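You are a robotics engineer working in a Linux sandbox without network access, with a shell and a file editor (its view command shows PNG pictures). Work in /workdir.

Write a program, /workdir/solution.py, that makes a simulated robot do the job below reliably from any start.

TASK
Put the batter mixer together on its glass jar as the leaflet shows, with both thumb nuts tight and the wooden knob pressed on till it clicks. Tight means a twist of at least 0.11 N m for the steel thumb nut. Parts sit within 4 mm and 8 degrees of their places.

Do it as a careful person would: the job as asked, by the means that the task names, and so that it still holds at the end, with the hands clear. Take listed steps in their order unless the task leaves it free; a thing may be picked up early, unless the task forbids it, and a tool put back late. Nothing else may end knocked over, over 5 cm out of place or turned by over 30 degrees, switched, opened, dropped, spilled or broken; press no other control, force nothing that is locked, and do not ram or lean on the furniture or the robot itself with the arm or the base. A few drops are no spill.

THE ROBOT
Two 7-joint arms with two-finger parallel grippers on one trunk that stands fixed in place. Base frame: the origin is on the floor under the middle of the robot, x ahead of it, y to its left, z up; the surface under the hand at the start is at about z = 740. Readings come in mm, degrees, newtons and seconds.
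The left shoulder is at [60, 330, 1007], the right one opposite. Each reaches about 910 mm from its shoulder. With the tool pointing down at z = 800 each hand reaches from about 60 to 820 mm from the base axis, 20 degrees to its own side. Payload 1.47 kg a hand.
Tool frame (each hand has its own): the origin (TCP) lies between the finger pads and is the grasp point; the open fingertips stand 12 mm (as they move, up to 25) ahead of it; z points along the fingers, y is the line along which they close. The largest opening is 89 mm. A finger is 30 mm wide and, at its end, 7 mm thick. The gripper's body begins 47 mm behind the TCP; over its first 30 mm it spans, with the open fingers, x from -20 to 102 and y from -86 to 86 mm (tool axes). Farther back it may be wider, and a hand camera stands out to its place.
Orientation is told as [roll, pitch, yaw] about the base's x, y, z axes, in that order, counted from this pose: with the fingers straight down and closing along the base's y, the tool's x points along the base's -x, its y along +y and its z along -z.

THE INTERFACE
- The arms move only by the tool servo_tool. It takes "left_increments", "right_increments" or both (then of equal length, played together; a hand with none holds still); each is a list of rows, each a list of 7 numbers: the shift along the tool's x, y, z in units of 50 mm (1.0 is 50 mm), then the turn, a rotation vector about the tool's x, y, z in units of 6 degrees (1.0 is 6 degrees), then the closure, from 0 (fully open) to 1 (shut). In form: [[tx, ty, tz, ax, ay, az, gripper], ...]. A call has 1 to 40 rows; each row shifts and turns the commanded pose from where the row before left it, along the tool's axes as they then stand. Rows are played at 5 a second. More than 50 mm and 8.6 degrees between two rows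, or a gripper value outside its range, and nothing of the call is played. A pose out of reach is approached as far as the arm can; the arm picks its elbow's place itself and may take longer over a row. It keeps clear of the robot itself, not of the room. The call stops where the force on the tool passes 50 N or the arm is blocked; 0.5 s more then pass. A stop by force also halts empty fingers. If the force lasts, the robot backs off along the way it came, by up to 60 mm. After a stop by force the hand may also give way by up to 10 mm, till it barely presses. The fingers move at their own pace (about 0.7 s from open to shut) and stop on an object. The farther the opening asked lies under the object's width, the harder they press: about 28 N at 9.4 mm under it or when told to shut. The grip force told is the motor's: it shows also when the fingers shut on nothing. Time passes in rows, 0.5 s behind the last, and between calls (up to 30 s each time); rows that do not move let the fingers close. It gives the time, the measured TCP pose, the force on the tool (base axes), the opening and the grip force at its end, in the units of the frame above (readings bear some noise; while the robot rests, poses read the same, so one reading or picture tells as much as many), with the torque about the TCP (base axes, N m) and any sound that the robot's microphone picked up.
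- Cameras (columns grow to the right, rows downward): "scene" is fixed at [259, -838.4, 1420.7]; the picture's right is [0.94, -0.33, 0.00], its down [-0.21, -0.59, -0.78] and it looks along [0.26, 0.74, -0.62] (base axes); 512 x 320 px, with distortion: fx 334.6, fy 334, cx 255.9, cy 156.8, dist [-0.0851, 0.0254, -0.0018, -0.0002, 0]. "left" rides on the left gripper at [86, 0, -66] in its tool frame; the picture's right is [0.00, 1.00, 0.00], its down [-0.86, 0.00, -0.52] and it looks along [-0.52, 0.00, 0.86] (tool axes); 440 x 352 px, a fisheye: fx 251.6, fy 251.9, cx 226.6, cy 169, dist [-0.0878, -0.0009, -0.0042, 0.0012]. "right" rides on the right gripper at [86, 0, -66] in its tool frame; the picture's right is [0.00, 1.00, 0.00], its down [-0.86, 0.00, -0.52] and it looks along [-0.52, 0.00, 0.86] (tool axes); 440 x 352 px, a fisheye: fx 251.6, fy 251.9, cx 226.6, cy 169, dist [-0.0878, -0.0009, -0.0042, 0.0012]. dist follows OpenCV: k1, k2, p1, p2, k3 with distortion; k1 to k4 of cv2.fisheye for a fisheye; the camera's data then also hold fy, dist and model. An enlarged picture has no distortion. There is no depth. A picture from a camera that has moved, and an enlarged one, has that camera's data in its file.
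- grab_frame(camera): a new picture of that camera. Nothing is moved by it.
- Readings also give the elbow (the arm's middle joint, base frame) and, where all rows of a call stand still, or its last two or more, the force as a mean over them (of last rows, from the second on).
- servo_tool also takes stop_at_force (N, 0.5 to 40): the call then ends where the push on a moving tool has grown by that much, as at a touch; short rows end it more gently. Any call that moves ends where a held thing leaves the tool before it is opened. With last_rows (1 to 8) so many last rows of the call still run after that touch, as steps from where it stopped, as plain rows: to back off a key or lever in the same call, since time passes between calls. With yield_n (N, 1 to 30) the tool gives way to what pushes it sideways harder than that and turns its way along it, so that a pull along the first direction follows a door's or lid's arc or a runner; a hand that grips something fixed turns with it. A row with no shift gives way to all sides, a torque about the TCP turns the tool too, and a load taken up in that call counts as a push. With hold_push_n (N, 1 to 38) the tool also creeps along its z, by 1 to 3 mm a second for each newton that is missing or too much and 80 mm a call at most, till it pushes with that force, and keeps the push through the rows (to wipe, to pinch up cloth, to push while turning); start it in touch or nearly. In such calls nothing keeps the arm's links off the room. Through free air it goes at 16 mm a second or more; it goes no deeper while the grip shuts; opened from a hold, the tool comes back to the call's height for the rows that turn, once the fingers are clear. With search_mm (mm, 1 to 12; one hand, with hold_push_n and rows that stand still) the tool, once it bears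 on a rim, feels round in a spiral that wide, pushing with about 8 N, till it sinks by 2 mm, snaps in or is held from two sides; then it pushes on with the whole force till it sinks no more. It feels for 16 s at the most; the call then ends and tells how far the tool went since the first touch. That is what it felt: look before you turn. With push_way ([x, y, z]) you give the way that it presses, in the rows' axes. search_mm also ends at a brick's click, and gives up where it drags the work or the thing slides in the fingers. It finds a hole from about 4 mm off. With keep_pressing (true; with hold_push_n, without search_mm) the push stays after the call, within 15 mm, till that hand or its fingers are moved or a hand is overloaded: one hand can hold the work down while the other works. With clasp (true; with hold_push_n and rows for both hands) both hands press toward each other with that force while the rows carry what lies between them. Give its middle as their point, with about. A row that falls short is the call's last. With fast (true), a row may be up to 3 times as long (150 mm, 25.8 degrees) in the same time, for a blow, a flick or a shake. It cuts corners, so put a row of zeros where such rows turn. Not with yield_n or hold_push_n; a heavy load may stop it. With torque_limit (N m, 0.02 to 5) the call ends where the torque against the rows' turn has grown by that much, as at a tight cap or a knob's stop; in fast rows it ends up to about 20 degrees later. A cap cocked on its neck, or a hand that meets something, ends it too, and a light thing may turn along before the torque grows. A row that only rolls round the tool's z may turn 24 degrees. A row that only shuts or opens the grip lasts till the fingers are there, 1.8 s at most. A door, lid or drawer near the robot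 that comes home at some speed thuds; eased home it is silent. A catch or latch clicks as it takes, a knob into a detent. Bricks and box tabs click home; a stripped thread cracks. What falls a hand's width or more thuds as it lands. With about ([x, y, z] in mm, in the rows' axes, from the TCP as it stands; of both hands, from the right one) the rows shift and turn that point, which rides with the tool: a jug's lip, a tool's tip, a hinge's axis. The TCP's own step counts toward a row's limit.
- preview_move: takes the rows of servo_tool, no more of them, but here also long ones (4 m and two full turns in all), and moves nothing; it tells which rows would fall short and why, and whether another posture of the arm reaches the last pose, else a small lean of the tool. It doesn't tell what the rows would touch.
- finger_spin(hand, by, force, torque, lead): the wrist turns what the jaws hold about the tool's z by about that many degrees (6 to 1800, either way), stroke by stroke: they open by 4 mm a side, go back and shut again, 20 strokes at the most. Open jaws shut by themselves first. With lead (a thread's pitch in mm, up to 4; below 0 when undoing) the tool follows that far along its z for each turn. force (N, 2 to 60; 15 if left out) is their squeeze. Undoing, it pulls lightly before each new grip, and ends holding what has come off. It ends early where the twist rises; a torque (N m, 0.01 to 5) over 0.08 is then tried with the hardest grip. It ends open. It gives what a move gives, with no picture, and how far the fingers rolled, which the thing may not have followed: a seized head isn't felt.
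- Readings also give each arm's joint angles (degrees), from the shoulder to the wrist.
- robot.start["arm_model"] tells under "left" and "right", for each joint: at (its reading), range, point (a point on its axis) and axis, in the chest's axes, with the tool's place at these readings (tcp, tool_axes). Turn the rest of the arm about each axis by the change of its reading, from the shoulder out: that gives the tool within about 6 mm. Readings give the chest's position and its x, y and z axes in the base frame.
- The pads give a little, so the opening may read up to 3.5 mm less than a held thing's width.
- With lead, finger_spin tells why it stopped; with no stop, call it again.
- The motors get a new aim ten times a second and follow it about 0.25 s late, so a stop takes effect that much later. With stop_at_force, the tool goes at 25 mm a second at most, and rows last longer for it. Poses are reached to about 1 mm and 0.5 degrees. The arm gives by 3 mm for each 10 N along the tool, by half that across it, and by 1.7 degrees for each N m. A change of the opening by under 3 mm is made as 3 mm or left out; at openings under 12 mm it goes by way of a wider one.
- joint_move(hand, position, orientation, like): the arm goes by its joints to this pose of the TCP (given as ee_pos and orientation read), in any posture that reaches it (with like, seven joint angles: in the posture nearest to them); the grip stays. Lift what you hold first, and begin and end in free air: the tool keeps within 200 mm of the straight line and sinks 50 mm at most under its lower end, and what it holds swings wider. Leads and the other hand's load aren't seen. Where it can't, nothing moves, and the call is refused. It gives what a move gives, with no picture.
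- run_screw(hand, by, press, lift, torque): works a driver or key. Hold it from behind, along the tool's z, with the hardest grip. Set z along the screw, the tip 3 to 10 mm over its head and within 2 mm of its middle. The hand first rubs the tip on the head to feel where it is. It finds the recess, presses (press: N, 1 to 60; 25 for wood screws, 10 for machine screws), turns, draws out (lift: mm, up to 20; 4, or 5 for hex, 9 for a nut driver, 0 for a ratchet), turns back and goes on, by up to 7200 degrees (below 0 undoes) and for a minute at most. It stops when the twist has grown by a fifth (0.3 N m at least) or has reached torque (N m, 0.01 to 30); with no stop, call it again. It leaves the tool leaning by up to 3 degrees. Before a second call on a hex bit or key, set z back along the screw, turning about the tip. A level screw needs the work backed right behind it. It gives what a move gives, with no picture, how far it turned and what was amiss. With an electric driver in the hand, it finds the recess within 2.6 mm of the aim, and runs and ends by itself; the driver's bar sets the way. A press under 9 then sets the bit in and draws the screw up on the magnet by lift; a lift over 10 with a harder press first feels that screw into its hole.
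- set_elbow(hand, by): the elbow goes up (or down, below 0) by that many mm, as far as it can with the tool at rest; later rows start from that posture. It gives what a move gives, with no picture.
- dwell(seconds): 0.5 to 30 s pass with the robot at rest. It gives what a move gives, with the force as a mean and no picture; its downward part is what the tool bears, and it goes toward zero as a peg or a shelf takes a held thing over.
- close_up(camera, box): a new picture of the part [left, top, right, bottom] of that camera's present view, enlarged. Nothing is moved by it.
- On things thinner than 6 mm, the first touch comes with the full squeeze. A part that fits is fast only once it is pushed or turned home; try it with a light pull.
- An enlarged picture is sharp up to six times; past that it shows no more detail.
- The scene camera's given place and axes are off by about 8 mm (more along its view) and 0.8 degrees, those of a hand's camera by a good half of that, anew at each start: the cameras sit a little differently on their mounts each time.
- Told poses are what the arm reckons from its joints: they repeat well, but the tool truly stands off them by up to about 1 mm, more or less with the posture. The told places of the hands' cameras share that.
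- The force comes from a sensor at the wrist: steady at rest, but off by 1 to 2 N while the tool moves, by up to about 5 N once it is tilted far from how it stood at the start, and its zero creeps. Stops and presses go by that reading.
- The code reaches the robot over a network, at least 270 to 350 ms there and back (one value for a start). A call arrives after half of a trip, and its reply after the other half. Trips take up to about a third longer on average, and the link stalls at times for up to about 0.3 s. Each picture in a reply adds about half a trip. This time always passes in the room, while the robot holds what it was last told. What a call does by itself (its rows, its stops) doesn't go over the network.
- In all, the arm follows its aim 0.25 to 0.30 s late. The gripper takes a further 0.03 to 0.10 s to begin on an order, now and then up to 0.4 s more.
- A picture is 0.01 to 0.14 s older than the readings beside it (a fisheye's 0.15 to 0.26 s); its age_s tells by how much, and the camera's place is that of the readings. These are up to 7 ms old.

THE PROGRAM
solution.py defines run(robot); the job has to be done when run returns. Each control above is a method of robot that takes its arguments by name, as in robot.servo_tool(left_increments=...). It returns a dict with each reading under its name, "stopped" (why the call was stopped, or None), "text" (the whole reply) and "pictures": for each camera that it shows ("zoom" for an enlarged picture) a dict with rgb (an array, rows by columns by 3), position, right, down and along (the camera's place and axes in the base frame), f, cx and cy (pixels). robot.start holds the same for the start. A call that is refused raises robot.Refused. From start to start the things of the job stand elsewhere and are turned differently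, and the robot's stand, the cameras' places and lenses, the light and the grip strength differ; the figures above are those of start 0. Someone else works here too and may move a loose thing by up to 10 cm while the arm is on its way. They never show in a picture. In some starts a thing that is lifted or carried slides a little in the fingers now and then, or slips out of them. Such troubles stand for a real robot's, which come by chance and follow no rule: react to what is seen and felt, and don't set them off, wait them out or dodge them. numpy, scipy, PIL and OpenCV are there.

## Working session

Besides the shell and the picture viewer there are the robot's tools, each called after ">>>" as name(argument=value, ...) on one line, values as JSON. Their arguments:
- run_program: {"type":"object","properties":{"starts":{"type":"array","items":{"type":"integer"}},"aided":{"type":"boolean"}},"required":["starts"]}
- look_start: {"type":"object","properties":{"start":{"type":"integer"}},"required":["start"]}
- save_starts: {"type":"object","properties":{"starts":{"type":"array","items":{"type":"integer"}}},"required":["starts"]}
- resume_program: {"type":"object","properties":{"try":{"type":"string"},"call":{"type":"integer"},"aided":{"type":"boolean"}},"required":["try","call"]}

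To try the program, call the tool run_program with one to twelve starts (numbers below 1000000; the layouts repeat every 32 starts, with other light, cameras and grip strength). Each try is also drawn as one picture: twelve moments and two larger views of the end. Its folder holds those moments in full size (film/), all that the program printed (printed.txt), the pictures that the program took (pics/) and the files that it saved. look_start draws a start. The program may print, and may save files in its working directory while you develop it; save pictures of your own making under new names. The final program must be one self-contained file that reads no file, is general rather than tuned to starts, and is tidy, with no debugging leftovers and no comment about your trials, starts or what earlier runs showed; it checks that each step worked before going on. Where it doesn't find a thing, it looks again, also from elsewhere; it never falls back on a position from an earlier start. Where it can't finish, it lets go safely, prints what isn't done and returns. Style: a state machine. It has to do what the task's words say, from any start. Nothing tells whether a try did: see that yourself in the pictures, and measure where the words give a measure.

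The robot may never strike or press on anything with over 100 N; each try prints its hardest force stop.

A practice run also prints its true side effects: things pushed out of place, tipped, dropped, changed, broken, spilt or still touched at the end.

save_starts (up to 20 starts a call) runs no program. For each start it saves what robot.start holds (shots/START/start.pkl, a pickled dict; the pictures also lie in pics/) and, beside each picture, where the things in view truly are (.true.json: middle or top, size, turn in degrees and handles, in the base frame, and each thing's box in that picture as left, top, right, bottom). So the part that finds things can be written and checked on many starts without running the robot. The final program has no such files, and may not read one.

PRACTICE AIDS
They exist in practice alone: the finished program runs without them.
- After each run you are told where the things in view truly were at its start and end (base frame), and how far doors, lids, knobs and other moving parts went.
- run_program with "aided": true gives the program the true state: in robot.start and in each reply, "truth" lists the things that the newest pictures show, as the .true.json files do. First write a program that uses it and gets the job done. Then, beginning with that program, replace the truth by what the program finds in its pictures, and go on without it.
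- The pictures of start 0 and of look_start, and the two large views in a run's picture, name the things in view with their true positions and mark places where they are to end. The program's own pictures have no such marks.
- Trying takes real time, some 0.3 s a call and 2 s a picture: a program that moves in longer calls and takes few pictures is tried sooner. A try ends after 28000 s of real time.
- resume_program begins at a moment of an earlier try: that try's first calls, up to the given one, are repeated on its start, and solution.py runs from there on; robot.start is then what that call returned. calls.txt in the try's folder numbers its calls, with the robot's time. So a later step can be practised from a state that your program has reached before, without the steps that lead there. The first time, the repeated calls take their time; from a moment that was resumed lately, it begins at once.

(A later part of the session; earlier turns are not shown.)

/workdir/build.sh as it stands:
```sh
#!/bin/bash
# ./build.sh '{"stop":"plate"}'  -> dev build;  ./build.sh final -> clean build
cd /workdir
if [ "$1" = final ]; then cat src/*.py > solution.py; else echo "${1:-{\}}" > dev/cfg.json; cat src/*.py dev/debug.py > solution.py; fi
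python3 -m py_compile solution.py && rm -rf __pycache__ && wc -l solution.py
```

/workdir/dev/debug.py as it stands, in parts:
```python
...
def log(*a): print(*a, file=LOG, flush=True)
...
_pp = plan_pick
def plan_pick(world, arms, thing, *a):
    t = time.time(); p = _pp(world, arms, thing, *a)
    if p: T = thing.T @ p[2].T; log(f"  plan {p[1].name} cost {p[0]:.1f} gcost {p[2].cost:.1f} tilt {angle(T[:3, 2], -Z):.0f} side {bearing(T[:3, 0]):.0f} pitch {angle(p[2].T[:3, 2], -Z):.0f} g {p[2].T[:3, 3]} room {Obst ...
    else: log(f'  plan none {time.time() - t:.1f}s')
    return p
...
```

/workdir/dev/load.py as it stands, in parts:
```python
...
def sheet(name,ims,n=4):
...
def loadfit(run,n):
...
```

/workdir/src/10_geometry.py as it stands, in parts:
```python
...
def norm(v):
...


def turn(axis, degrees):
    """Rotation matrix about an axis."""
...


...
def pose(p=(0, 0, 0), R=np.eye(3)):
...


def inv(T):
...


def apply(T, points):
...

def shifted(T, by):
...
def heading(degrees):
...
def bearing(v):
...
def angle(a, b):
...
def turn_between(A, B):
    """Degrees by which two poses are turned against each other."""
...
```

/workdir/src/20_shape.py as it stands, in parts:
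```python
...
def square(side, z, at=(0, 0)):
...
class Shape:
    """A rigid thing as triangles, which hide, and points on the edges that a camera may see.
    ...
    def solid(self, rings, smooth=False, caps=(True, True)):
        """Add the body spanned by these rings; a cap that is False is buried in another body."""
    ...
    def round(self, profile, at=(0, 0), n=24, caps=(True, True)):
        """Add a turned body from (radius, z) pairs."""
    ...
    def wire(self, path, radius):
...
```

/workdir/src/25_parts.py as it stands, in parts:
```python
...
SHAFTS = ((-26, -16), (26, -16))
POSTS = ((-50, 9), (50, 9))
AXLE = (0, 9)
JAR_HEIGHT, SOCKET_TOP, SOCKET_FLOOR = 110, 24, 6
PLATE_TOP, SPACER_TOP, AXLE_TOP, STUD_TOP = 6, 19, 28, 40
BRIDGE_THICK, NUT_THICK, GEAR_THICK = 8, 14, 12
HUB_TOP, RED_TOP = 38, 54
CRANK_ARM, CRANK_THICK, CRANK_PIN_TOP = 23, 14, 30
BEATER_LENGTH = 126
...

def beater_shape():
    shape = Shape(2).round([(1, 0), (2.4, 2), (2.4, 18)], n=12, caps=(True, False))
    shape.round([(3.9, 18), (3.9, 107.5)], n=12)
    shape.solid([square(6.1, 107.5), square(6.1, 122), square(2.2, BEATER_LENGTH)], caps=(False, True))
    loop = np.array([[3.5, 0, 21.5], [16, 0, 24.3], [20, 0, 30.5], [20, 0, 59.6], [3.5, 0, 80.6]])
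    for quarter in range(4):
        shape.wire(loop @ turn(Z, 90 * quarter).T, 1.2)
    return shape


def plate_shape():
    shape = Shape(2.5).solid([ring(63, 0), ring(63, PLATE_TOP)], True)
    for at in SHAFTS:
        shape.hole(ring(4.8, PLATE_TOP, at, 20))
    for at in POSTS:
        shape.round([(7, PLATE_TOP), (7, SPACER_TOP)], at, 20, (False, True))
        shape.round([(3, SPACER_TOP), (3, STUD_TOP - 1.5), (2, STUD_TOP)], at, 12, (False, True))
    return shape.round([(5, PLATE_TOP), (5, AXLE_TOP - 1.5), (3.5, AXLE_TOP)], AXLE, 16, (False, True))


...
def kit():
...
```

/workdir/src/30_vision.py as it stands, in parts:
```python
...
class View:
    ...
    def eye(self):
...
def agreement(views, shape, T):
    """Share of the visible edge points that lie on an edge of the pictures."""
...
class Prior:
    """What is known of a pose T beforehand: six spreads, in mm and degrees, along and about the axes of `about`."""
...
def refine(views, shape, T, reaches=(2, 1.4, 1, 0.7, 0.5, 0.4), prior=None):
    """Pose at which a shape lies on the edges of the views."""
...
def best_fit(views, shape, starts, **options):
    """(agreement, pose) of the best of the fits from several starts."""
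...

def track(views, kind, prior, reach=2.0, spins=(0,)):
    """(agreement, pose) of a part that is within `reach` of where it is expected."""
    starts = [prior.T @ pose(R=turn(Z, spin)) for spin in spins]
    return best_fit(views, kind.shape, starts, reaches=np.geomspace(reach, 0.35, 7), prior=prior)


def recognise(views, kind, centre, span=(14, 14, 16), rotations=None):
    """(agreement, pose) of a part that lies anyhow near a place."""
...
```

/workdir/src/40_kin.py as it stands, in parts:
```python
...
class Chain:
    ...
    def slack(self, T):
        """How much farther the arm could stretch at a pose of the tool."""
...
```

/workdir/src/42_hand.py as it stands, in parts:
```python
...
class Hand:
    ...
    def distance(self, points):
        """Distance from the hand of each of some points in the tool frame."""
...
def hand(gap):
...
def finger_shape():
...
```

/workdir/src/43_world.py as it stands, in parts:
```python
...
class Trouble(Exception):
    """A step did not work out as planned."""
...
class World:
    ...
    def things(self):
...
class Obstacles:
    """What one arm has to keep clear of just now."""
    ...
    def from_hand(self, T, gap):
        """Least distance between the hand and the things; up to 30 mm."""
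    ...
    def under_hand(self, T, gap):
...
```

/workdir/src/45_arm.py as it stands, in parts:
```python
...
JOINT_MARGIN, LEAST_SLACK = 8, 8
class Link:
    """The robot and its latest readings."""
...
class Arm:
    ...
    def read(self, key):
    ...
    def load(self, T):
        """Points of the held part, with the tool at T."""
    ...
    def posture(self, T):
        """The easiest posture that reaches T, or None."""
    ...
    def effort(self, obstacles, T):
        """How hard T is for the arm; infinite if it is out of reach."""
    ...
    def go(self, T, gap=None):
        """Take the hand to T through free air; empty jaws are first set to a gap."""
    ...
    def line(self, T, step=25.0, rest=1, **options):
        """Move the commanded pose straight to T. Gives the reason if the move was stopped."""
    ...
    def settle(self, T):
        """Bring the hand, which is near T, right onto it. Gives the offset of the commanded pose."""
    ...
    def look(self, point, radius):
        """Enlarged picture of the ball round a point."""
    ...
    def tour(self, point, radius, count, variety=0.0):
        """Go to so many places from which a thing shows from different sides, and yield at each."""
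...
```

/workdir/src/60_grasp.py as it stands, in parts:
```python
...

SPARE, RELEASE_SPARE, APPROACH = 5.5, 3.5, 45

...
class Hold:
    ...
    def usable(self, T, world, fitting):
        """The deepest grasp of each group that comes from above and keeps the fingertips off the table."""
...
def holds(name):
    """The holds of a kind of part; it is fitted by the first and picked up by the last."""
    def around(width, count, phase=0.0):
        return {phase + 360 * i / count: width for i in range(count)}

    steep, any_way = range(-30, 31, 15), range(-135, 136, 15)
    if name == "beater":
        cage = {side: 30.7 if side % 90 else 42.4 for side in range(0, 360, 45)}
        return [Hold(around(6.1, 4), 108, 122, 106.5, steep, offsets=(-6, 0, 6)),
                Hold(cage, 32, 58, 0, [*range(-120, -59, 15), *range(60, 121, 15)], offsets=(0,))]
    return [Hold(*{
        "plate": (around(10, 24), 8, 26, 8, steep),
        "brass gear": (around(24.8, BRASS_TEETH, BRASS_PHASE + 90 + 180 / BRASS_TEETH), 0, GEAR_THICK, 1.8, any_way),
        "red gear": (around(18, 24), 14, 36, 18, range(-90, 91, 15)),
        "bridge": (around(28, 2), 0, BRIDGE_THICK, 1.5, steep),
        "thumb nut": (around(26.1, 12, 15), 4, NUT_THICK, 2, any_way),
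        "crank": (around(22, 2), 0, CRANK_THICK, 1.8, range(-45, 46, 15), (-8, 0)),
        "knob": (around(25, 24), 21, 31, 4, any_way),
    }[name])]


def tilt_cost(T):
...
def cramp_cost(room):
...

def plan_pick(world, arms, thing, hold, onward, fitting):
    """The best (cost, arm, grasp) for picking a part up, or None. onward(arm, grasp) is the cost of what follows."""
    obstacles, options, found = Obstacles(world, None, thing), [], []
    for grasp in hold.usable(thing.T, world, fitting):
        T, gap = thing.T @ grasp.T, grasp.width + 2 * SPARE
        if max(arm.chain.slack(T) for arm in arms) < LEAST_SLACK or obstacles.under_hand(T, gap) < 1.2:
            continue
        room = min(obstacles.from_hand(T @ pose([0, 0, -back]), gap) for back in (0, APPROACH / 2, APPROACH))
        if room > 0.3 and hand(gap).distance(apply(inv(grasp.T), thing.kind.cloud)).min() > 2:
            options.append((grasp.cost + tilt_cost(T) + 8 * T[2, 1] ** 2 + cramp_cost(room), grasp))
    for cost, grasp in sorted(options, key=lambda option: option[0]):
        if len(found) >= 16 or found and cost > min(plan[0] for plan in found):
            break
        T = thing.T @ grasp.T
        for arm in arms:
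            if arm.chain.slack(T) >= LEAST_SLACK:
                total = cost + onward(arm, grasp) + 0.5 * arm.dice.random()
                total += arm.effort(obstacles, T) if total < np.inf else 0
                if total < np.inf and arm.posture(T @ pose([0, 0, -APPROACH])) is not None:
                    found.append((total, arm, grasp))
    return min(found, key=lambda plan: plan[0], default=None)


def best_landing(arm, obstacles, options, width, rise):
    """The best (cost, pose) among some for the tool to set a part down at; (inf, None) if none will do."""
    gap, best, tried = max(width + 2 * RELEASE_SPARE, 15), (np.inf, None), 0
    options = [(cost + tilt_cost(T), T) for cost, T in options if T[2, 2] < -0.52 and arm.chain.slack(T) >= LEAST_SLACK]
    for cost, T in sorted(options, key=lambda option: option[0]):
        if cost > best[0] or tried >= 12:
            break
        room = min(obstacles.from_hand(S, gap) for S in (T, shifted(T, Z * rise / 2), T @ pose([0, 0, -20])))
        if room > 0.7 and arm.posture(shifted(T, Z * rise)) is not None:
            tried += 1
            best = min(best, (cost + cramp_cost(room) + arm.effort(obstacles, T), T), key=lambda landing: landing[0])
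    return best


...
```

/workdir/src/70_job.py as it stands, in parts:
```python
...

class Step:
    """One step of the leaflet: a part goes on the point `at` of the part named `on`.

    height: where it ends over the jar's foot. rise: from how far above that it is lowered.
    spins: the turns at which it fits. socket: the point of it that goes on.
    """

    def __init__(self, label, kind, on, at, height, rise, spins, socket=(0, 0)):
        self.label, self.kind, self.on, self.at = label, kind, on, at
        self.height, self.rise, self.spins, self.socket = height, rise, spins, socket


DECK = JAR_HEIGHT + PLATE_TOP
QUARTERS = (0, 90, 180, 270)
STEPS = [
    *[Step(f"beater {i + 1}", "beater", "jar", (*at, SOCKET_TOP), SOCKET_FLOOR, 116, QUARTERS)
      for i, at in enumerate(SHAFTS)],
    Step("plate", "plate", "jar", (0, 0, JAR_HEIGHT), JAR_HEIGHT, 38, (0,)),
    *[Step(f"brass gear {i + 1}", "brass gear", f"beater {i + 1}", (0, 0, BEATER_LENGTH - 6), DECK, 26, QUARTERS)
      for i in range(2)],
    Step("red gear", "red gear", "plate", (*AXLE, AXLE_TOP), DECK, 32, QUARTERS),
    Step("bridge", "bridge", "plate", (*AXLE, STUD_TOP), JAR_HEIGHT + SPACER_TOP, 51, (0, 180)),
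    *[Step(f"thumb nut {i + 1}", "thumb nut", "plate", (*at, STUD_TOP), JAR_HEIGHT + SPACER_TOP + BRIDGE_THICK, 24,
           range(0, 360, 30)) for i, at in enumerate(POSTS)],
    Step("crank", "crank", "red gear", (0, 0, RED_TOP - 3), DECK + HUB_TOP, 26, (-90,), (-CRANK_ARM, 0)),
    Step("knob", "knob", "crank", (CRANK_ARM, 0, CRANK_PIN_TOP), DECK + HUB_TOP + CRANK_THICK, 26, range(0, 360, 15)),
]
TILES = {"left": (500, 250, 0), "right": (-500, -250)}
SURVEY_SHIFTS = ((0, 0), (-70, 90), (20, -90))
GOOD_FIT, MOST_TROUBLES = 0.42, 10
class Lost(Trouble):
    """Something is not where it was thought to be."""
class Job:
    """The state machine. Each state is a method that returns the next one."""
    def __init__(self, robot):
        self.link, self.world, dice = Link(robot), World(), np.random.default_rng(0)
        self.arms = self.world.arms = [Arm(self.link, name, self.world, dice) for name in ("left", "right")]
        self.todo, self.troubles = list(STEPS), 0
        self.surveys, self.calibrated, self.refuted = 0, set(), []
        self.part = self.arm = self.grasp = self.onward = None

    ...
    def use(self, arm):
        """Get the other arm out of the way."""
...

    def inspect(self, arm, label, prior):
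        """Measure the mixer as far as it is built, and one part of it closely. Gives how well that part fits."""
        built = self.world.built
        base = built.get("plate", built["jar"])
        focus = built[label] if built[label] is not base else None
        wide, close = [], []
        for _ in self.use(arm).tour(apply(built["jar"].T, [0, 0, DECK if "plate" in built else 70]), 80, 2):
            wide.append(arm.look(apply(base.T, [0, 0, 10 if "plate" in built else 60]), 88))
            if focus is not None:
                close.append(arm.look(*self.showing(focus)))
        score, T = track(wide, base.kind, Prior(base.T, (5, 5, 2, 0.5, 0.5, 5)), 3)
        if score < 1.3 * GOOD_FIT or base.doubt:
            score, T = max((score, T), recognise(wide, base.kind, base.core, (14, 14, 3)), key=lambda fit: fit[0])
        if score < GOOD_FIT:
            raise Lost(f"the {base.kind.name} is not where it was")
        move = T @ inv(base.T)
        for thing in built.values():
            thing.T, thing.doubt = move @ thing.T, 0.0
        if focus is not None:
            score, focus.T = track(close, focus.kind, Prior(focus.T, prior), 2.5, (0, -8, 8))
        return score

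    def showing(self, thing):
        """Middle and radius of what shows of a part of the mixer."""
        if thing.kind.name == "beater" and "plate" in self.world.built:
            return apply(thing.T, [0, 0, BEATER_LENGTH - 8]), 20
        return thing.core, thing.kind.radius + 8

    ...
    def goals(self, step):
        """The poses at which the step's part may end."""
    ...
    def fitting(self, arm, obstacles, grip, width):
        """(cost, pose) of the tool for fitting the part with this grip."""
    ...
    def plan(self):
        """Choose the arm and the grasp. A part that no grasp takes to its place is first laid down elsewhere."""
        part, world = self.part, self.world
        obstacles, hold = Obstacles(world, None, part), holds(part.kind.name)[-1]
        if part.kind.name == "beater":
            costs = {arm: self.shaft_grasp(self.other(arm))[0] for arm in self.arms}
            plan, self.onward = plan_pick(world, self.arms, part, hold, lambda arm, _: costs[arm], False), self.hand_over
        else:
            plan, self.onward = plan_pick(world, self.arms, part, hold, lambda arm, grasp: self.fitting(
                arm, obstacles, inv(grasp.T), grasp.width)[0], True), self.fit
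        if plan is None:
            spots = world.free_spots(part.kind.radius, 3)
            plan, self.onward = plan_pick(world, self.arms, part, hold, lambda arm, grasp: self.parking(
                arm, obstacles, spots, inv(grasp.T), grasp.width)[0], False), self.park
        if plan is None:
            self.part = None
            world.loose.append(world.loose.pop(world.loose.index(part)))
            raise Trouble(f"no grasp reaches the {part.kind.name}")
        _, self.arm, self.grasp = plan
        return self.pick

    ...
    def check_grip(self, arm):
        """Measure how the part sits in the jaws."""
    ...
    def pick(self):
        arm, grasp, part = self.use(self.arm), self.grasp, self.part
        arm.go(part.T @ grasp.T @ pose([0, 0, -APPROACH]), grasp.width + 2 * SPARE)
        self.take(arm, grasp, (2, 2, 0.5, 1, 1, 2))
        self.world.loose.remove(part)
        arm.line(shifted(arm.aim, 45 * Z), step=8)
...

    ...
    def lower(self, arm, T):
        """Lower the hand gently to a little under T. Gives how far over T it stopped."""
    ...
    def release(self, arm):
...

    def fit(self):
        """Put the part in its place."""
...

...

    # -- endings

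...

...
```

View /workdir/dev/m.png

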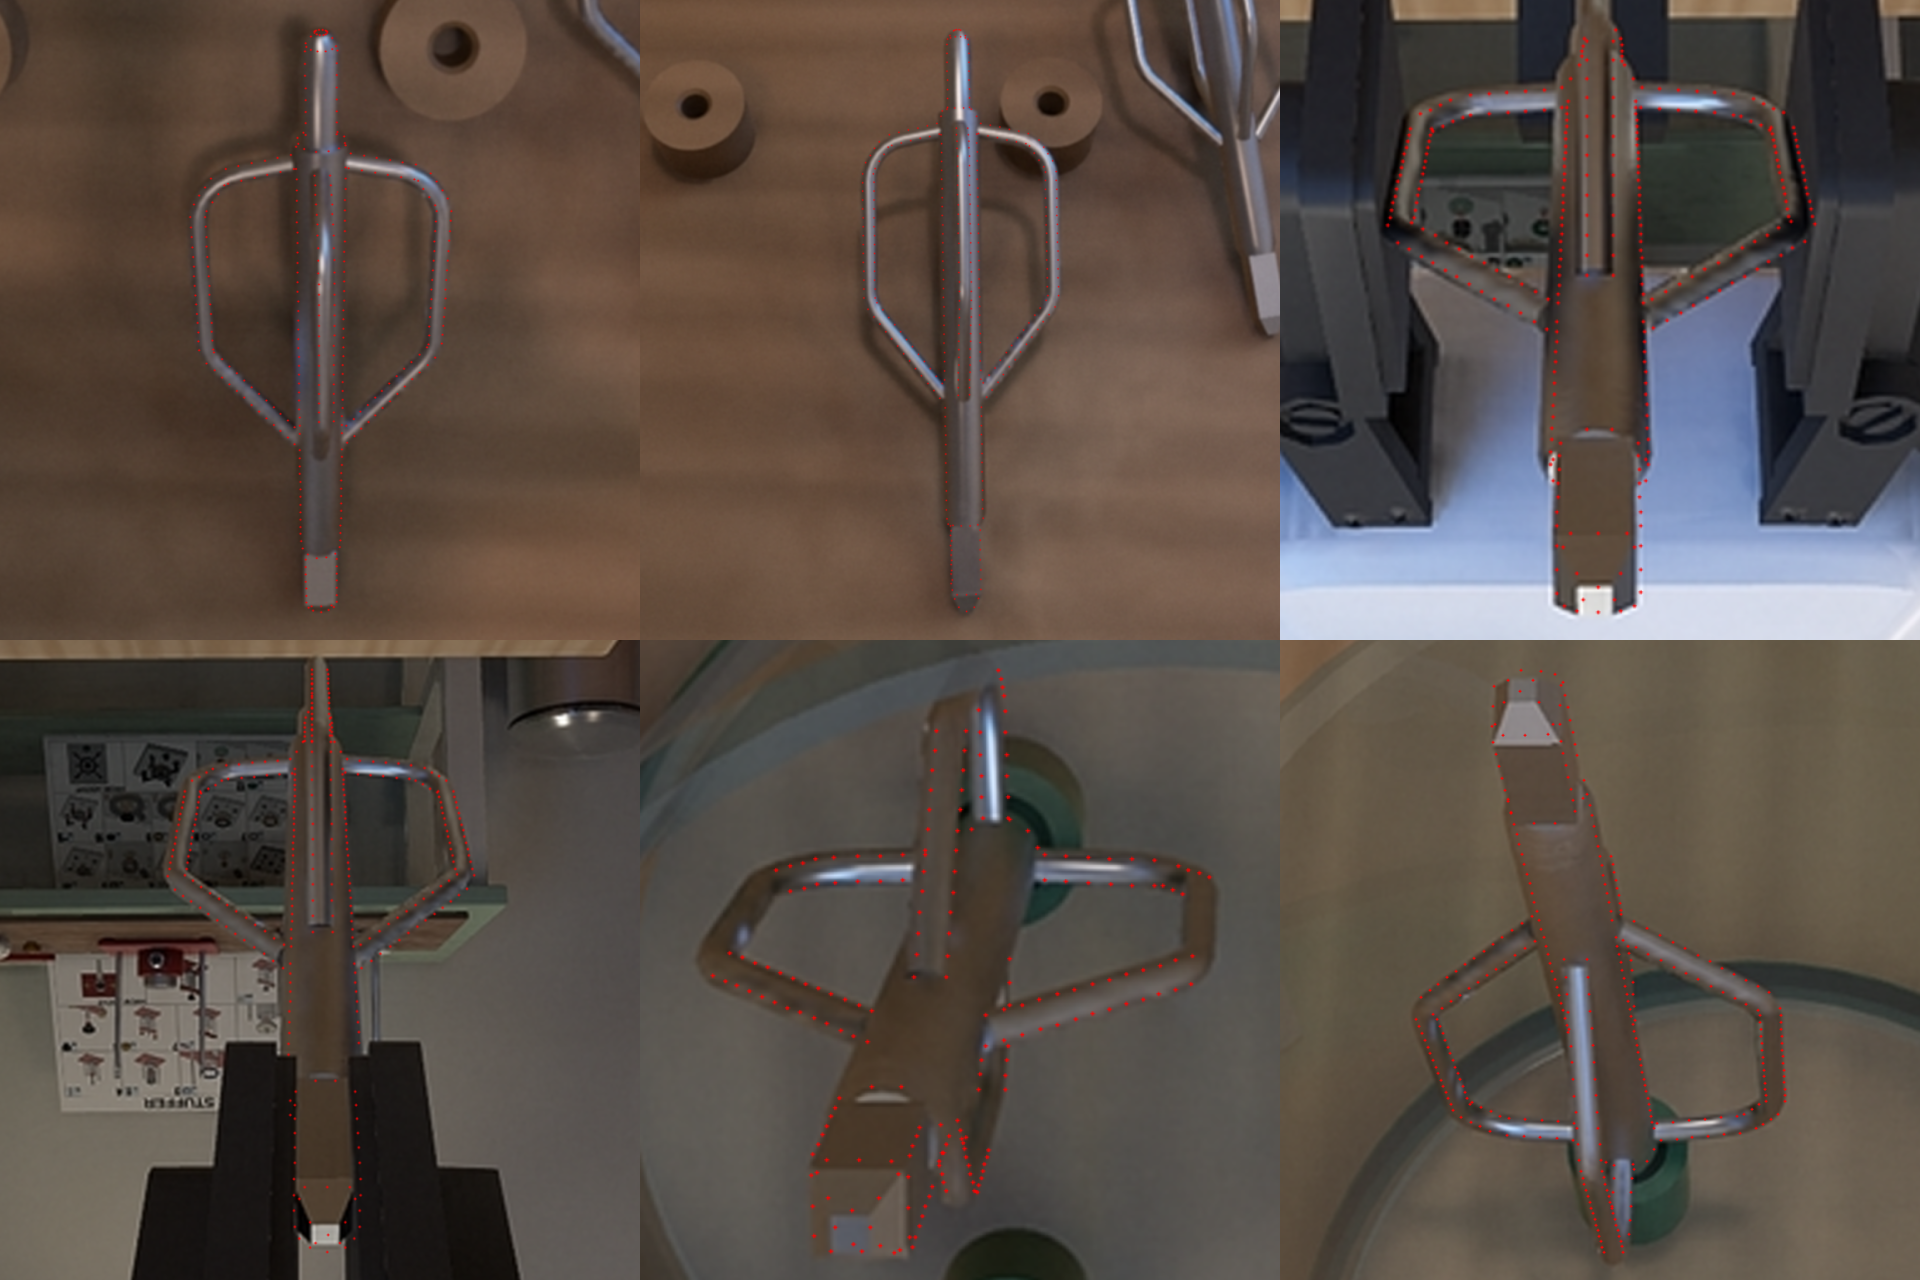

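```bash
cd /workdir && cat > dev/t_beater.py <<'E'
exec(open('/workdir/dev/load.py').read())
def B(p):
    s=Shape(2).round([(1,0),(p['r0'],2),(p['r0'],p['z1'])],n=12,caps=(True,False))
    s.round([(p['r1'],p['z1']),(p['r1'],p['z2'])],n=12)
    s.solid([square(p['sq'],p['z2']),square(p['sq'],p['z3']),square(p['sq2'],126)],caps=(False,True))
    path=np.array([[3.8,0,p['w0']],[p['wa'],0,p['w1']],[p['wb'],0,p['w5']],[p['wr'],0,p['w2']],[p['wr'],0,p['w3']],[3.8,0,p['w4']]])
    for k in range(4): s.wire(path@turn(Z,90*k).T,p['w'])
    return s
p=dict(r0=2.5,z1=18,r1=4,z2=108,sq=6,z3=121.5,sq2=2.4,w0=21.5,wa=14.5,w1=23.6,wb=19,w5=27,wr=20.3,w2=32,w3=60,w4=80.6,w=1.5)
sets=[]
for run,n in (('012',17),('012',20),('012',21),('012',22),('012',23),('012',24),('012',27),('012',31),('011',17),('011',23),('011',22)):
    V,kind,x,a,sc,T=loadfit(run,n)
    if n==31:
        starts=[x.T@pose(R=turn(heading(b),t)) for t in (1,2,3) for b in range(0,360,45)]
        sc,T=best_fit(V,kind.shape,starts,reaches=(1.5,1,.7,.5,.4),prior=Prior(x.T,(.5,.5,.5,3,3,10)))
    for v in V: v.screens=[(s,at) for s,at in v.screens if s is finger_shape()]
    sets.append([V,T])
def ev(p,keep=False):
    s=B(p);tot=[]
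    for e in sets:
        T=refine(e[0],s,e[1],(.5,) if not keep else (.8,.6,.5,.4,.4))
        if keep: e[1]=T
        tot.append(agreement(e[0],s,T))
    return np.mean(tot) if not keep else np.array(tot)
print([round(agreement(V,kit()['beater'].shape,T),2) for V,T in sets]);print(ev(p,True))
for rnd,f in enumerate((1,1,.5,.5)):
    best=ev(p)
    for k in p:
        d=f*(.15 if k in('r0','r1','sq','w','wr') else .6)
        for sg in (1,-1):
            q=dict(p);q[k]+=sg*d;a=ev(q)
            if a>best: best,p=a,q;break
    print(ev(p,True),{k:round(v,2) for k,v in p.items()},flush=True)
E
timeout 550 python3 dev/t_beater.py
```

```text
[0.49, 0.47, 0.39, 0.55, 0.5, 0.41, 0.4, 0.49, 0.5, 0.45, 0.41]
[0.44 0.39 0.48 0.51 0.5  0.45 0.48 0.47 0.37 0.44 0.36]
[0.45 0.5  0.46 0.56 0.57 0.49 0.51 0.51 0.44 0.52 0.45] {'r0': 2.65, 'z1': 18.6, 'r1': 4.15, 'z2': 108, 'sq': 5.85, 'z3': 121.5, 'sq2': 2.4, 'w0': 21.5, 'wa': 13.9, 'w1': 23.6, 'wb': 18.4, 'w5': 27, 'wr': 20.15, 'w2': 32.6, 'w3': 60, 'w4': 80.0, 'w': 1.35}
[0.44 0.51 0.48 0.6  0.62 0.51 0.54 0.53 0.44 0.57 0.5 ] {'r0': 2.8, 'z1': 18.0, 'r1': 4.3, 'z2': 107.4, 'sq': 5.85, 'z3': 121.5, 'sq2': 2.4, 'w0': 21.5, 'wa': 13.9, 'w1': 23.6, 'wb': 18.4, 'w5': 27, 'wr': 20.15, 'w2': 32.0, 'w3': 59.4, 'w4': 80.0, 'w': 1.35}
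[0.43 0.51 0.48 0.61 0.62 0.52 0.54 0.54 0.44 0.57 0.6 ] {'r0': 2.88, 'z1': 18.0, 'r1': 4.38, 'z2': 107.4, 'sq': 5.92, 'z3': 121.5, 'sq2': 2.4, 'w0': 21.5, 'wa': 13.9, 'w1': 23.6, 'wb': 18.4, 'w5': 27, 'wr': 20.15, 'w2': 31.7, 'w3': 59.1, 'w4': 80.0, 'w': 1.35}
[0.43 0.5  0.48 0.6  0.64 0.52 0.55 0.53 0.44 0.57 0.61] {'r0': 2.88, 'z1': 18.0, 'r1': 4.38, 'z2': 107.1, 'sq': 5.85, 'z3': 121.2, 'sq2': 2.4, 'w0': 21.5, 'wa': 13.9, 'w1': 23.6, 'wb': 18.7, 'w5': 27, 'wr': 20.08, 'w2': 31.7, 'w3': 59.1, 'w4': 80.0, 'w': 1.35}
```

```bash
cd /workdir && python3 - <<'E'
def sub(f,a,b,n=1):
    s=open(f).read(); assert a in s,(f,a); open(f,'w').write(s.replace(a,b,n))
def cut(f,a,b,new=''):
    s=open(f).read(); i=s.index(a); j=s.index(b,i); open(f,'w').write(s[:i]+new+s[j:])
f='src/25_parts.py'
sub(f,'110, 24, 6','110, 24, 8')
cut(f,'def beater_shape','def plate_shape','''def beater_shape():
    shape = Shape(2).round([(1, 0), (2.9, 2), (2.9, 18)], n=12, caps=(True, False))
    shape.round([(4.4, 18), (4.4, 107.2)], n=12)
    shape.solid([square(5.9, 107.2), square(5.9, 121.3), square(2.4, BEATER_LENGTH)], caps=(False, True))
    loop = np.array([[3.8, 0, 21.5], [14, 0, 23.6], [18.6, 0, 27], [20.1, 0, 31.7], [20.1, 0, 59.2], [3.8, 0, 80]])
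    for quarter in range(4):
        shape.wire(loop @ turn(Z, 90 * quarter).T, 1.35)
    return shape


''')
f='src/30_vision.py'
sub(f,'''def track(views, kind, prior, reach=2.0, spins=(0,)):
    """(agreement, pose) of a part that is within `reach` of where it is expected."""
    starts = [prior.T @ pose(R=turn(Z, spin)) for spin in spins]
''','''def track(views, kind, prior, reach=2.0, turns=(np.eye(3),)):
    """(agreement, pose) of a part that is within `reach` of where it is expected, after one of some turns."""
    starts = [prior.T @ pose(R=R) for R in turns]
''')
f='src/60_grasp.py'
sub(f,'30.7 if side % 90 else 42.4','31.3 if side % 90 else 43.2')
sub(f,'around(6.1, 4)','around(6, 4)')
f='src/70_job.py'
cut(f,'class Step:','TILES =','''class Step:
    """One step of the leaflet: a part goes on the point `at` of the part named `on`.

    height: where it ends over the jar's foot. rise: from how far above that it is lowered.
    spins: the turns at which it fits. over: other parts that it passes over. socket: its point that goes on.
    """

    def __init__(self, label, kind, on, at, height, rise, spins, over=(), socket=(0, 0)):
        self.label, self.kind, self.on, self.at = label, kind, on, at
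        self.height, self.rise, self.spins, self.over, self.socket = height, rise, spins, over, socket


DECK = JAR_HEIGHT + PLATE_TOP
QUARTERS = (0, 90, 180, 270)
STEPS = [
    *[Step(f"beater {i + 1}", "beater", "jar", (*at, SOCKET_TOP), SOCKET_FLOOR, 114, QUARTERS)
      for i, at in enumerate(SHAFTS)],
    Step("plate", "plate", "jar", (0, 0, JAR_HEIGHT), JAR_HEIGHT, 40, (0,), ("beater 1", "beater 2")),
    *[Step(f"brass gear {i + 1}", "brass gear", f"beater {i + 1}", (0, 0, BEATER_LENGTH - 6), DECK, 28, QUARTERS)
      for i in range(2)],
    Step("red gear", "red gear", "plate", (*AXLE, AXLE_TOP), DECK, 32, QUARTERS),
    Step("bridge", "bridge", "plate", (*AXLE, STUD_TOP), JAR_HEIGHT + SPACER_TOP, 51, (0, 180)),
    *[Step(f"thumb nut {i + 1}", "thumb nut", "plate", (*at, STUD_TOP), JAR_HEIGHT + SPACER_TOP + BRIDGE_THICK, 24,
           range(0, 360, 30)) for i, at in enumerate(POSTS)],
    Step("crank", "crank", "red gear", (0, 0, RED_TOP - 3), DECK + HUB_TOP, 26, (-90,), socket=(-CRANK_ARM, 0)),
    Step("knob", "knob", "crank", (CRANK_ARM, 0, CRANK_PIN_TOP), DECK + HUB_TOP + CRANK_THICK, 26, range(0, 360, 15)),
]
''')
cut(f,'    def inspect(','    def showing','''    def inspect(self, arm, labels):
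        """Measure the mixer as far as it is built, and some of its parts closely. Gives how well each of them shows."""
        built = self.world.built
        base = built.get("plate", built["jar"])
        close, wide = {label: [] for label in labels if built[label] is not base}, []
        for _ in self.use(arm).tour(apply(built["jar"].T, [0, 0, DECK if "plate" in built else 70]), 80, 2):
            wide.append(arm.look(apply(base.T, [0, 0, 10 if "plate" in built else 60]), 88))
            for label in close:
                close[label].append(arm.look(*self.showing(built[label])))
        score, T = track(wide, base.kind, Prior(base.T, (5, 5, 2, 0.5, 0.5, 5)), 3)
        if score < 1.3 * GOOD_FIT or base.doubt:
            score, T = max((score, T), recognise(wide, base.kind, base.core, (14, 14, 3)), key=lambda fit: fit[0])
        if score < GOOD_FIT:
            raise Lost(f"the {base.kind.name} is not where it was")
        move, scores = T @ inv(base.T), dict.fromkeys(labels, score)
        for thing in built.values():
            thing.T, thing.doubt = move @ thing.T, 0.0
        for label, views in close.items():
            scores[label], built[label].T = self.locate(views, label)
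        return scores

    def locate(self, views, label):
        """(agreement, pose) of a part of the mixer that is about in its place."""
        part, step = self.world.built[label], next(step for step in STEPS if step.label == label)
        goal = min(self.goals(step), key=lambda goal: turn_between(goal, part.T))
        T = pose(goal[:3, 3], turn(Z, bearing(part.T[:3, 0])))
        if part.kind.name == "beater" and "plate" not in self.world.built:
            leans = [turn(heading(side), lean) for lean in (1.2, 2.4) for side in range(0, 360, 45)]
            return track(views, part.kind, Prior(T, (0.7, 0.7, 1, 3, 3, 10)), 1.5, leans)
        spread = (0.7, 0.7, 1, 0.3, 0.3, 10) if part.kind.name == "beater" else (1.5, 1.5, 2, 2, 2, 10)
        return track(views, part.kind, Prior(T, spread), 2, [turn(Z, spin) for spin in (0, -8, 8)])

''')
cut(f,'    def fit(self)','    # -- endings','''    def way_in(self, goal):
        """The poses through which the part is lowered to a goal, from the hover on."""
        step, jar = self.step, self.world.built["jar"]
        if step.kind == "beater":
            return [shifted(goal, step.rise * Z), goal, pose(goal[:3, 3], turn(jar.T[:3, 0], -1.2) @ goal[:3, :3])]
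        if step.kind == "plate":
            tips = np.array([apply(self.world.built[label].T, [0, 0, BEATER_LENGTH - 3]) for label in step.over])
            R = turn(Z, bearing(tips[1] - tips[0]))
            threaded = pose([*(tips.mean(0) - R @ [*np.mean(SHAFTS, axis=0), 0])[:2], goal[2, 3]], R)
            return [shifted(threaded, step.rise * Z), shifted(threaded, 15 * Z), shifted(goal, 12 * Z), goal]
        return [shifted(goal, step.rise * Z), goal]

    def fit(self):
        """Put the part in its place."""
        arm, step = self.arm, self.step
        self.inspect(arm, (step.on, *step.over))
        _, T = self.fitting(arm, Obstacles(self.world, None), arm.grip, arm.width)
        if T is None:
            self.onward = self.park
            return self.park
        hover, *way = self.way_in(T @ arm.grip)
        arm.go(hover @ inv(arm.grip))
        self.check_grip(arm)
        offset = arm.settle(shifted(hover, -2 * Z) @ inv(arm.grip))
        short = 0
        for T in way:
            T = offset @ T @ inv(arm.grip)
            if arm.aim[2, 3] - T[2, 3] < 1:
                arm.line(T, step=1)
            elif abs((T @ arm.grip)[2, 3] - way[-1][2, 3]) < 3:
                short = self.lower(arm, T)
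            elif arm.line(T, step=1.5, stop_at_force=5):
                short = (arm.tool @ arm.grip)[2, 3] - way[-1][2, 3]
            if short > 2.5:
                break
        if step.kind == "thumb nut":
            return self.tighten
        if short > (16 if step.kind == "knob" else 2.5):
            arm.line(shifted(arm.aim, (step.rise - short) * Z), step=6)
            raise Trouble(f"the {step.kind} stuck {short:.0f} mm over its place")
        self.release(arm)
        self.world.built[step.label] = self.part
        return self.press if step.kind == "knob" else self.check

    def tighten(self):
        return None

    def press(self):
        return None

    def check(self):
        """See that the part sits in its place."""
        step, part = self.step, self.part
        score = self.inspect(self.arm, (step.label,))[step.label]
        goal = min(self.goals(step), key=lambda goal: turn_between(goal, part.T))
        off, lean = norm(part.core - apply(goal, part.kind.core)), angle(part.T[:3, 2], Z)
        if score < 0.7 * GOOD_FIT or off > 3.5 or lean > 5:
            raise Trouble(f"the {step.kind} does not sit right")
        print(f"{step.label}: in place")
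        self.todo.pop(0)
        self.troubles = 0
        return self.choose

''')
E
ls runs/012_start0/state; ./build.sh '{"stop":"thumb nut 1:tighten","troubles":0,"resume":"/workdir/runs/012_start0/state/105_fit.pkl"}'
```

```text
0_survey.pkl
105_fit.pkl
117_choose.pkl
117_fit.pkl
134_check.pkl
33_calibrate.pkl
74_choose.pkl
74_find.pkl
83_pick.pkl
83_plan.pkl
93_hand_over.pkl
1943 solution.py
```

>>> resume_program(try="012_start0", call=105)

```text
start 0: the program ran to its end; ended at 289 s after 29 calls; force stops 0; side effects: none; picture: runs/013_start0/film.png
truly, at the start (base frame, mm): wire beater middle [600.0, 112.0, 771.0], turned -89.0 degrees; wire beater middle [661.0, 49.0, 771.0], turned -81.0 degrees; cream gear plate middle [454.0, 204.0, 775.0], turned 150.0 degrees; small brass gear middle [629.0, -327.0, 758.0], turned 141.0 degrees; small brass gear middle [610.0, -276.0, 758.0], turned 177.0 degrees; large red gear middle [580.0, -392.0, 779.0], turned -116.0 degrees; green bridge middle [570.0, -280.0, 764.0], turned -90.0 degrees; green crank middle [396.0, 2.0, 767.0], turned -178.0 degrees; steel thumb nut middle [548.0, -495.0, 759.0], turned 65.0 degrees; steel thumb nut middle [684.0, -435.0, 759.0], turned -1.0 degrees; wooden crank knob middle [488.0, -345.0, 764.0], turned 107.0 degrees; glass mixer jar middle [565.0, -80.0, 807.0], turned -90.0 degrees; oak parts board middle [545.0, -80.0, 754.0], turned -90.0 degrees
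truly, at the end (base frame, mm): wire beater middle [549.0, -54.0, 823.0], turned -180.0 degrees; wire beater middle [661.0, 49.0, 771.0], turned -81.0 degrees; cream gear plate middle [454.0, 204.0, 775.0], turned 150.0 degrees; small brass gear middle [629.0, -327.0, 758.0], turned 141.0 degrees; small brass gear middle [610.0, -276.0, 758.0], turned 177.0 degrees; large red gear middle [580.0, -392.0, 779.0], turned -116.0 degrees; green bridge middle [570.0, -280.0, 764.0], turned -90.0 degrees; green crank middle [396.0, 2.0, 767.0], turned -178.0 degrees; steel thumb nut middle [548.0, -495.0, 759.0], turned 65.0 degrees; steel thumb nut middle [684.0, -435.0, 759.0], turned -1.0 degrees; wooden crank knob middle [488.0, -345.0, 764.0], turned 107.0 degrees; glass mixer jar middle [565.0, -80.0, 807.0], turned -90.0 degrees; oak parts board middle [545.0, -80.0, 754.0], turned -90.0 degrees; leaflet middle [904.0, -97.0, 873.0], turned -84.0 degrees
beater 1: in place
```

```bash
cd /workdir && cat > dev/l.sh <<'E'
#!/bin/bash
# dev/l.sh RUN [tail lines]
d=$(ls -d /workdir/runs/$1* | tail -1)
grep -v -E "joint_move.*stop=None|calibrate [lr]|stop_at_force.*stop=None" $d/log.txt | sed -E "s/stopped in row ([0-9]+) \((left|right) hand\): the force on the tool changed by as much as was asked.*/touch row \1/; s/servo_tool //; s/'stop_at_force'/saf/; s/ +/ /g; s/\[ /[/g" | cut -c1-${3:-210} | tail -${2:-60}
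E
chmod +x dev/l.sh; dev/l.sh 013; head -5 runs/013_start0/calls.txt;  tail -3 runs/013_start0/calls.txt
```

```text
== #105 t=230 real=167 beater 1: fit
 fit25 inspect r jar a=0.41 core [566.02 -80.33 764.03] tilt 1.1 yaw -89.7 d [-0.67 -1.98 0.03] r [-1.02 0.33 0.29]
 fit26 inspect r jar a=0.67 core [565.65 -80.3 764.13] tilt 0.0 yaw -90.1
 fit27 check_grip r beater a=0.59 core [548.69 -54.12 937.03] tilt 0.3 yaw 89.9 d [0.21 -0.25 0.25] r [0.13 0.05 0.13]
== #119 t=264 real=217 beater 1: check
 fit28 inspect r jar a=0.66 core [565.55 -79.76 764.37] tilt 0.1 yaw -90.0 d [-0.54 -0.11 0.24] r [0.01 0.11 0.08]
 fit29 locate r beater a=0.51 core [549.68 -54.9 823.7 ] tilt 0.8 yaw 89.8 d [-1.11 -0.13 0.33] r [0. -0.83 -0.13]
== #126 t=271 real=226 beater 2: choose
== #126 t=271 real=226 beater 2: find
 fit30 find l beater a=0.47 core [660.85 49. 771.67] tilt 106.3 yaw 8.9
== #134 t=289 real=240 beater 2: plan
 plan none 0.0s
 plan none 0.0s
!! ['plan'] no grasp reaches the beater
1 6.2 s servo_tool
2 7.5 s servo_tool
3 11.2 s joint_move
4 11.5 s close_up
5 14.0 s servo_tool
132 285.4 s close_up
133 288.6 s servo_tool
134 289.0 s close_up
```

```bash
cd /workdir && cat >> dev/load.py <<'E'
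def loadstate(run,name):
    run=sorted(glob.glob(f'/workdir/runs/{run}*'))[-1]
    job=Job.__new__(Job);link=Link.__new__(Link)
    class U(pickle.Unpickler):
        def persistent_load(self,i):
            return {'kind':lambda:kit()[i[1]],'step':lambda:[s for s in STEPS if s.label==i[1]][0],'link':lambda:link,'job':lambda:job,'cls':lambda:globals()[i[1]]}[i[0]]()
    n,d,reply,_=U(open(f'{run}/state/{name}.pkl','rb')).load()
    job.__dict__.update(d);link.reply=reply
    return job
E
cat > /tmp/a.py <<'E'
exec(open('/workdir/dev/load.py').read())
job=loadstate('013','134_plan');w=job.world;part=job.part
hold=holds('beater')[-1];ob=Obstacles(w,None,part)
for g in hold.usable(part.T,w,False):
    T,gap=part.T@g.T,g.width+11
    print([round(a.chain.slack(T)) for a in job.arms],round(ob.under_hand(T,gap),1),[round(ob.from_hand(T@pose([0,0,-b]),gap),1) for b in (0,22,45)],hand(gap).distance(apply(inv(g.T),part.kind.cloud)).min().round(1),T[:3,2],T[:3,0])
print([(t.kind.name,t.core,t.doubt) for t in w.things()]); print(w.sheet[24],w.sheet[-24])
E
python3 /tmp/a.py
```

```text
[-6, -60] 3.5 [0.0, 13.6, 23.5] 5.6 [-0.23 -0.04 -0.97] [ 0.96  0.15 -0.24]
[51, 3] 6.2 [0.0, 11.9, 30.0] 5.6 [ 0.02  0.   -1.  ] [0.99 0.16 0.02]
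[103, 60] 3.1 [0.0, 7.9, 30.0] 5.6 [ 0.28  0.04 -0.96] [0.95 0.15 0.28]
[144, 107] 2.2 [0.0, 4.7, 4.7] 5.6 [ 0.51  0.08 -0.85] [0.84 0.14 0.52]
[171, 136] 2.0 [0.0, 0.0, 0.0] 5.6 [ 0.71  0.11 -0.69] [0.68 0.11 0.72]
[171, 136] -19.3 [0.0, 0.0, 0.0] 5.6 [ 0.71  0.11 -0.69] [-0.68 -0.11 -0.72]
[144, 107] 2.2 [0.0, 4.7, 4.7] 5.6 [ 0.51  0.08 -0.85] [-0.84 -0.14 -0.52]
[103, 60] 3.1 [0.0, 7.9, 30.0] 5.6 [ 0.28  0.04 -0.96] [-0.95 -0.15 -0.28]
[51, 3] 6.2 [0.0, 11.9, 30.0] 5.6 [ 0.02  0.   -1.  ] [-0.99 -0.16 -0.02]
[-6, -60] 3.5 [0.0, 13.6, 30.0] 5.6 [-0.23 -0.04 -0.97] [-0.96 -0.15  0.24]
[('plate', array([453.89, 204.24, 764.01]), 0.0), ('red gear', array([ 582.  , -394.  ,  768.89]), 6.0), ('bridge', array([ 570.54, -280.27,  763.58]), 0.0), ('crank', array([396.,   4., 761.]), 6.0), ('brass gear', array([ 630.  , -326.  ,  761.94]), 6.0), ('brass gear', array([ 612.  , -276.  ,  761.94]), 6.0), ('beater', array([660.85,  49.  , 771.67]), 0.0), ('thumb nut', array([ 689., -436.,  760.]), 6.0), ('thumb nut', array([ 551., -496.,  760.]), 6.0), ('stand', array([654.85,  89.93, 764.3 ]), 0.0), ('stand', array([654.9 , 174.86, 764.16]), 0.0), ('knob', array([ 484., -353.,  768.]), 6.0), ('rails', array([ 570.51, -280.28,  755.58]), 0.0), ('jar', array([565.55, -79.76, 764.37]), 0.0), ('beater', array([549.68, -54.9 , 823.7 ]), 0.0)]
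[813.02 -98.65 738.98] [ 947.44  -86.2  1003.52]
```

```bash
cd /workdir; for d in runs/008*; do stat -c '%y %n' $d/solution.py $d/out.pkl; done; python3 -c "
import json
for t in json.load(open('shots/12/pics/000_scene.true.json'))['things'][:5]: print(t)"
```

```text
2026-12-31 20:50:27.844766894 +0000 runs/008_start45/solution.py
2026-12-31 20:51:17.984399586 +0000 runs/008_start45/out.pkl
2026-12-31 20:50:40.012242619 +0000 runs/008_start46/solution.py
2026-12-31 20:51:28.391050925 +0000 runs/008_start46/out.pkl
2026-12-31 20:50:39.045064267 +0000 runs/008_start47/solution.py
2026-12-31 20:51:30.996490060 +0000 runs/008_start47/out.pkl
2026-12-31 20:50:28.824513986 +0000 runs/008_start48/solution.py
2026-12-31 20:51:16.912489545 +0000 runs/008_start48/out.pkl
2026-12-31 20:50:28.867568353 +0000 runs/008_start52/solution.py
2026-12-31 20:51:29.100489990 +0000 runs/008_start52/out.pkl
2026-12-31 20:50:28.820392386 +0000 runs/008_start55/solution.py
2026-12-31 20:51:38.012490316 +0000 runs/008_start55/out.pkl
{'name': 'wire beater', 'centre': [726.0, 149.0, 773.0], 'size': [45.0, 45.0, 126.0], 'yaw': -147.0, 'tilt': 91, 'foot_top_z': [749.0, 797.0], 'box': [227, 138, 265, 151]}
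{'name': 'wire beater', 'centre': [618.0, 253.0, 771.0], 'size': [45.0, 45.0, 126.0], 'yaw': -40.0, 'tilt': 106, 'foot_top_z': [732.0, 811.0], 'box': [193, 128, 207, 155]}
{'name': 'cream gear plate', 'centre': [461.0, 155.0, 775.0], 'size': [126.0, 126.0, 46.0], 'yaw': -180.0, 'tilt': 0, 'foot_top_z': [752.0, 798.0], 'box': [141, 159, 187, 190]}
{'name': 'small brass gear', 'centre': [413.0, -51.0, 751.0], 'size': [23.0, 23.0, 12.0], 'yaw': -166.0, 'tilt': 34, 'foot_top_z': [739.0, 764.0], 'box': [173, 221, 184, 233]}
{'name': 'small brass gear', 'centre': [670.0, -100.0, 758.0], 'size': [23.0, 23.0, 12.0], 'yaw': 103.0, 'tilt': 0, 'foot_top_z': [752.0, 764.0], 'box': [272, 193, 283, 203]}
```

```bash
cd /workdir && cat > dev/ed.py <<'E'
def sub(f,a,b,n=1):
    f=F(f);s=open(f).read(); assert a in s,(f,a); open(f,'w').write(s.replace(a,b,n))
def cut(f,a,b,new=''):
    f=F(f);s=open(f).read(); i=s.index(a); j=s.index(b,i) if b else len(s); open(f,'w').write(s[:i]+new+s[j:])
def F(f):
    import glob
    return f if '/' in f else glob.glob(f'/workdir/src/*{f}.py')[0]
E
python3 - <<'E'
exec(open('/workdir/dev/ed.py').read())
sub('grasp','SPARE, RELEASE_SPARE, APPROACH = 5.5, 3.5, 45','SPARE, TIGHT_SPARE, RELEASE_SPARE, APPROACH = 5.5, 2.5, 3.5, 45')
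sub('grasp','*range(60, 121, 15)], offsets=(0,))]','*range(60, 121, 15)])]')
cut('grasp','def plan_pick','def best_landing','''def plan_pick(world, arms, thing, hold, onward, fitting):
    """The best (cost, arm, grasp, gap) for picking a part up, or None. onward(arm, grasp) is the cost of what follows."""
    obstacles, options, found = Obstacles(world, None, thing), [], []
    for grasp in hold.usable(thing.T, world, fitting):
        T = thing.T @ grasp.T
        if max(arm.chain.slack(T) for arm in arms) < LEAST_SLACK:
            continue
        for spare, cost in ((SPARE, 0), (TIGHT_SPARE, 2)):
            gap = grasp.width + 2 * spare
            room = min(obstacles.from_hand(T @ pose([0, 0, -back]), gap) for back in (0, APPROACH / 2, APPROACH))
            free = obstacles.under_hand(T, gap) > 1.2 and hand(gap).distance(apply(inv(grasp.T), thing.kind.cloud)).min() > 1.5
            if room > 0.3 and free:
                options.append((cost + grasp.cost + tilt_cost(T) + 8 * T[2, 1] ** 2 + cramp_cost(room), grasp, gap))
            if room > 3:
                break
    for cost, grasp, gap in sorted(options, key=lambda option: option[0]):
        if len(found) >= 16 or found and cost > min(plan[0] for plan in found):
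            break
        T = thing.T @ grasp.T
        for arm in arms:
            if arm.chain.slack(T) >= LEAST_SLACK:
                total = cost + onward(arm, grasp) + 0.5 * arm.dice.random()
                total += arm.effort(obstacles, T) if total < np.inf else 0
                if total < np.inf and arm.posture(T @ pose([0, 0, -APPROACH])) is not None:
                    found.append((total, arm, grasp, gap))
    return min(found, key=lambda plan: plan[0], default=None)


''')
sub('job','_, self.arm, self.grasp = plan','_, self.arm, self.grasp, self.opening = plan')
sub('job','self.part = self.arm = self.grasp = self.onward = None','self.part = self.arm = self.grasp = self.opening = self.onward = None')
sub('job','pose([0, 0, -APPROACH]), grasp.width + 2 * SPARE)','pose([0, 0, -APPROACH]), self.opening)')
sub('dev/debug.py','p[2].width + 2 * SPARE):.1f}','p[3]):.1f} open {p[3] - p[2].width:.0f}')
E
./build.sh '{"stop":"thumb nut 1:tighten","troubles":0,"resume":"/workdir/runs/013_start0/state/134_plan.pkl"}'
```

```text
1948 solution.py
```

>>> resume_program(try="013_start0", call=134)

```text
start 0: the program ran to its end; ended at 361 s after 29 calls; force stops 0; side effects: mixer beater1 is still touched; picture: runs/014_start0/film.png
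truly, at the start (base frame, mm): wire beater middle [600.0, 112.0, 771.0], turned -89.0 degrees; wire beater middle [661.0, 49.0, 771.0], turned -81.0 degrees; cream gear plate middle [454.0, 204.0, 775.0], turned 150.0 degrees; small brass gear middle [629.0, -327.0, 758.0], turned 141.0 degrees; small brass gear middle [610.0, -276.0, 758.0], turned 177.0 degrees; large red gear middle [580.0, -392.0, 779.0], turned -116.0 degrees; green bridge middle [570.0, -280.0, 764.0], turned -90.0 degrees; green crank middle [396.0, 2.0, 767.0], turned -178.0 degrees; steel thumb nut middle [548.0, -495.0, 759.0], turned 65.0 degrees; steel thumb nut middle [684.0, -435.0, 759.0], turned -1.0 degrees; wooden crank knob middle [488.0, -345.0, 764.0], turned 107.0 degrees; glass mixer jar middle [565.0, -80.0, 807.0], turned -90.0 degrees; oak parts board middle [545.0, -80.0, 754.0], turned -90.0 degrees
truly, at the end (base frame, mm): wire beater middle [549.0, -54.0, 823.0], turned -180.0 degrees; wire beater middle [437.0, -150.0, 884.0], turned -180.0 degrees; cream gear plate middle [454.0, 204.0, 775.0], turned 150.0 degrees; small brass gear middle [629.0, -327.0, 758.0], turned 141.0 degrees; small brass gear middle [610.0, -276.0, 758.0], turned 177.0 degrees; large red gear middle [580.0, -392.0, 779.0], turned -116.0 degrees; green bridge middle [570.0, -280.0, 764.0], turned -90.0 degrees; green crank middle [396.0, 2.0, 767.0], turned -178.0 degrees; steel thumb nut middle [548.0, -495.0, 759.0], turned 65.0 degrees; steel thumb nut middle [684.0, -435.0, 759.0], turned -1.0 degrees; wooden crank knob middle [488.0, -345.0, 764.0], turned 107.0 degrees; glass mixer jar middle [565.0, -80.0, 807.0], turned -90.0 degrees; oak parts board middle [545.0, -80.0,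 754.0], turned -90.0 degrees
```

```bash
cd /workdir && dev/l.sh 014; grep -n "" runs/014_start0/calls.txt | tail -8
```

```text
== #134 t=289 real=66 beater 2: plan
 plan right cost 4.9 gcost 1.5 tilt 16 side 9 pitch 90 g [-5.55 0. 33. ] room 4.0 open 11 0.6s
== #134 t=289 real=69 beater 2: pick
 fit31 take r beater a=0.45 core [661.48 48.87 771.41] tilt 106.4 yaw 7.4 d [0.63 -0.13 -0.26] r [-0.32 -0.24 -0.26]
 fit32 check_grip r beater a=0.57 core [661.89 48.84 816.48] tilt 106.5 yaw 7.8 d [0.18 -0.26 0.15] r [-0.09 0.16 0.19]
== #147 t=323 real=98 beater 2: hand_over
 fit33 check_grip r beater a=0.60 core [437.63 -150.2 884.17] tilt 34.9 yaw 90.2 d [0.27 -0.14 0.02] r [0.03 -0.04 0.24]
 fit34 take l beater a=0.55 core [436.87 -149.76 884.65] tilt 34.9 yaw 90.2 d [-0.76 0.44 0.47] r [0.05 -0.26 0.16]
!! ['hand_over', 'use', 'go'] the right hand did not get where it was sent
156:156 344.5 s servo_tool
157:157 346.0 s servo_tool
158:158 347.6 s servo_tool
159:159 351.1 s servo_tool
160:160 352.6 s servo_tool
161:161 354.1 s servo_tool
162:162 356.6 s servo_tool
163:163 360.8 s servo_tool
```

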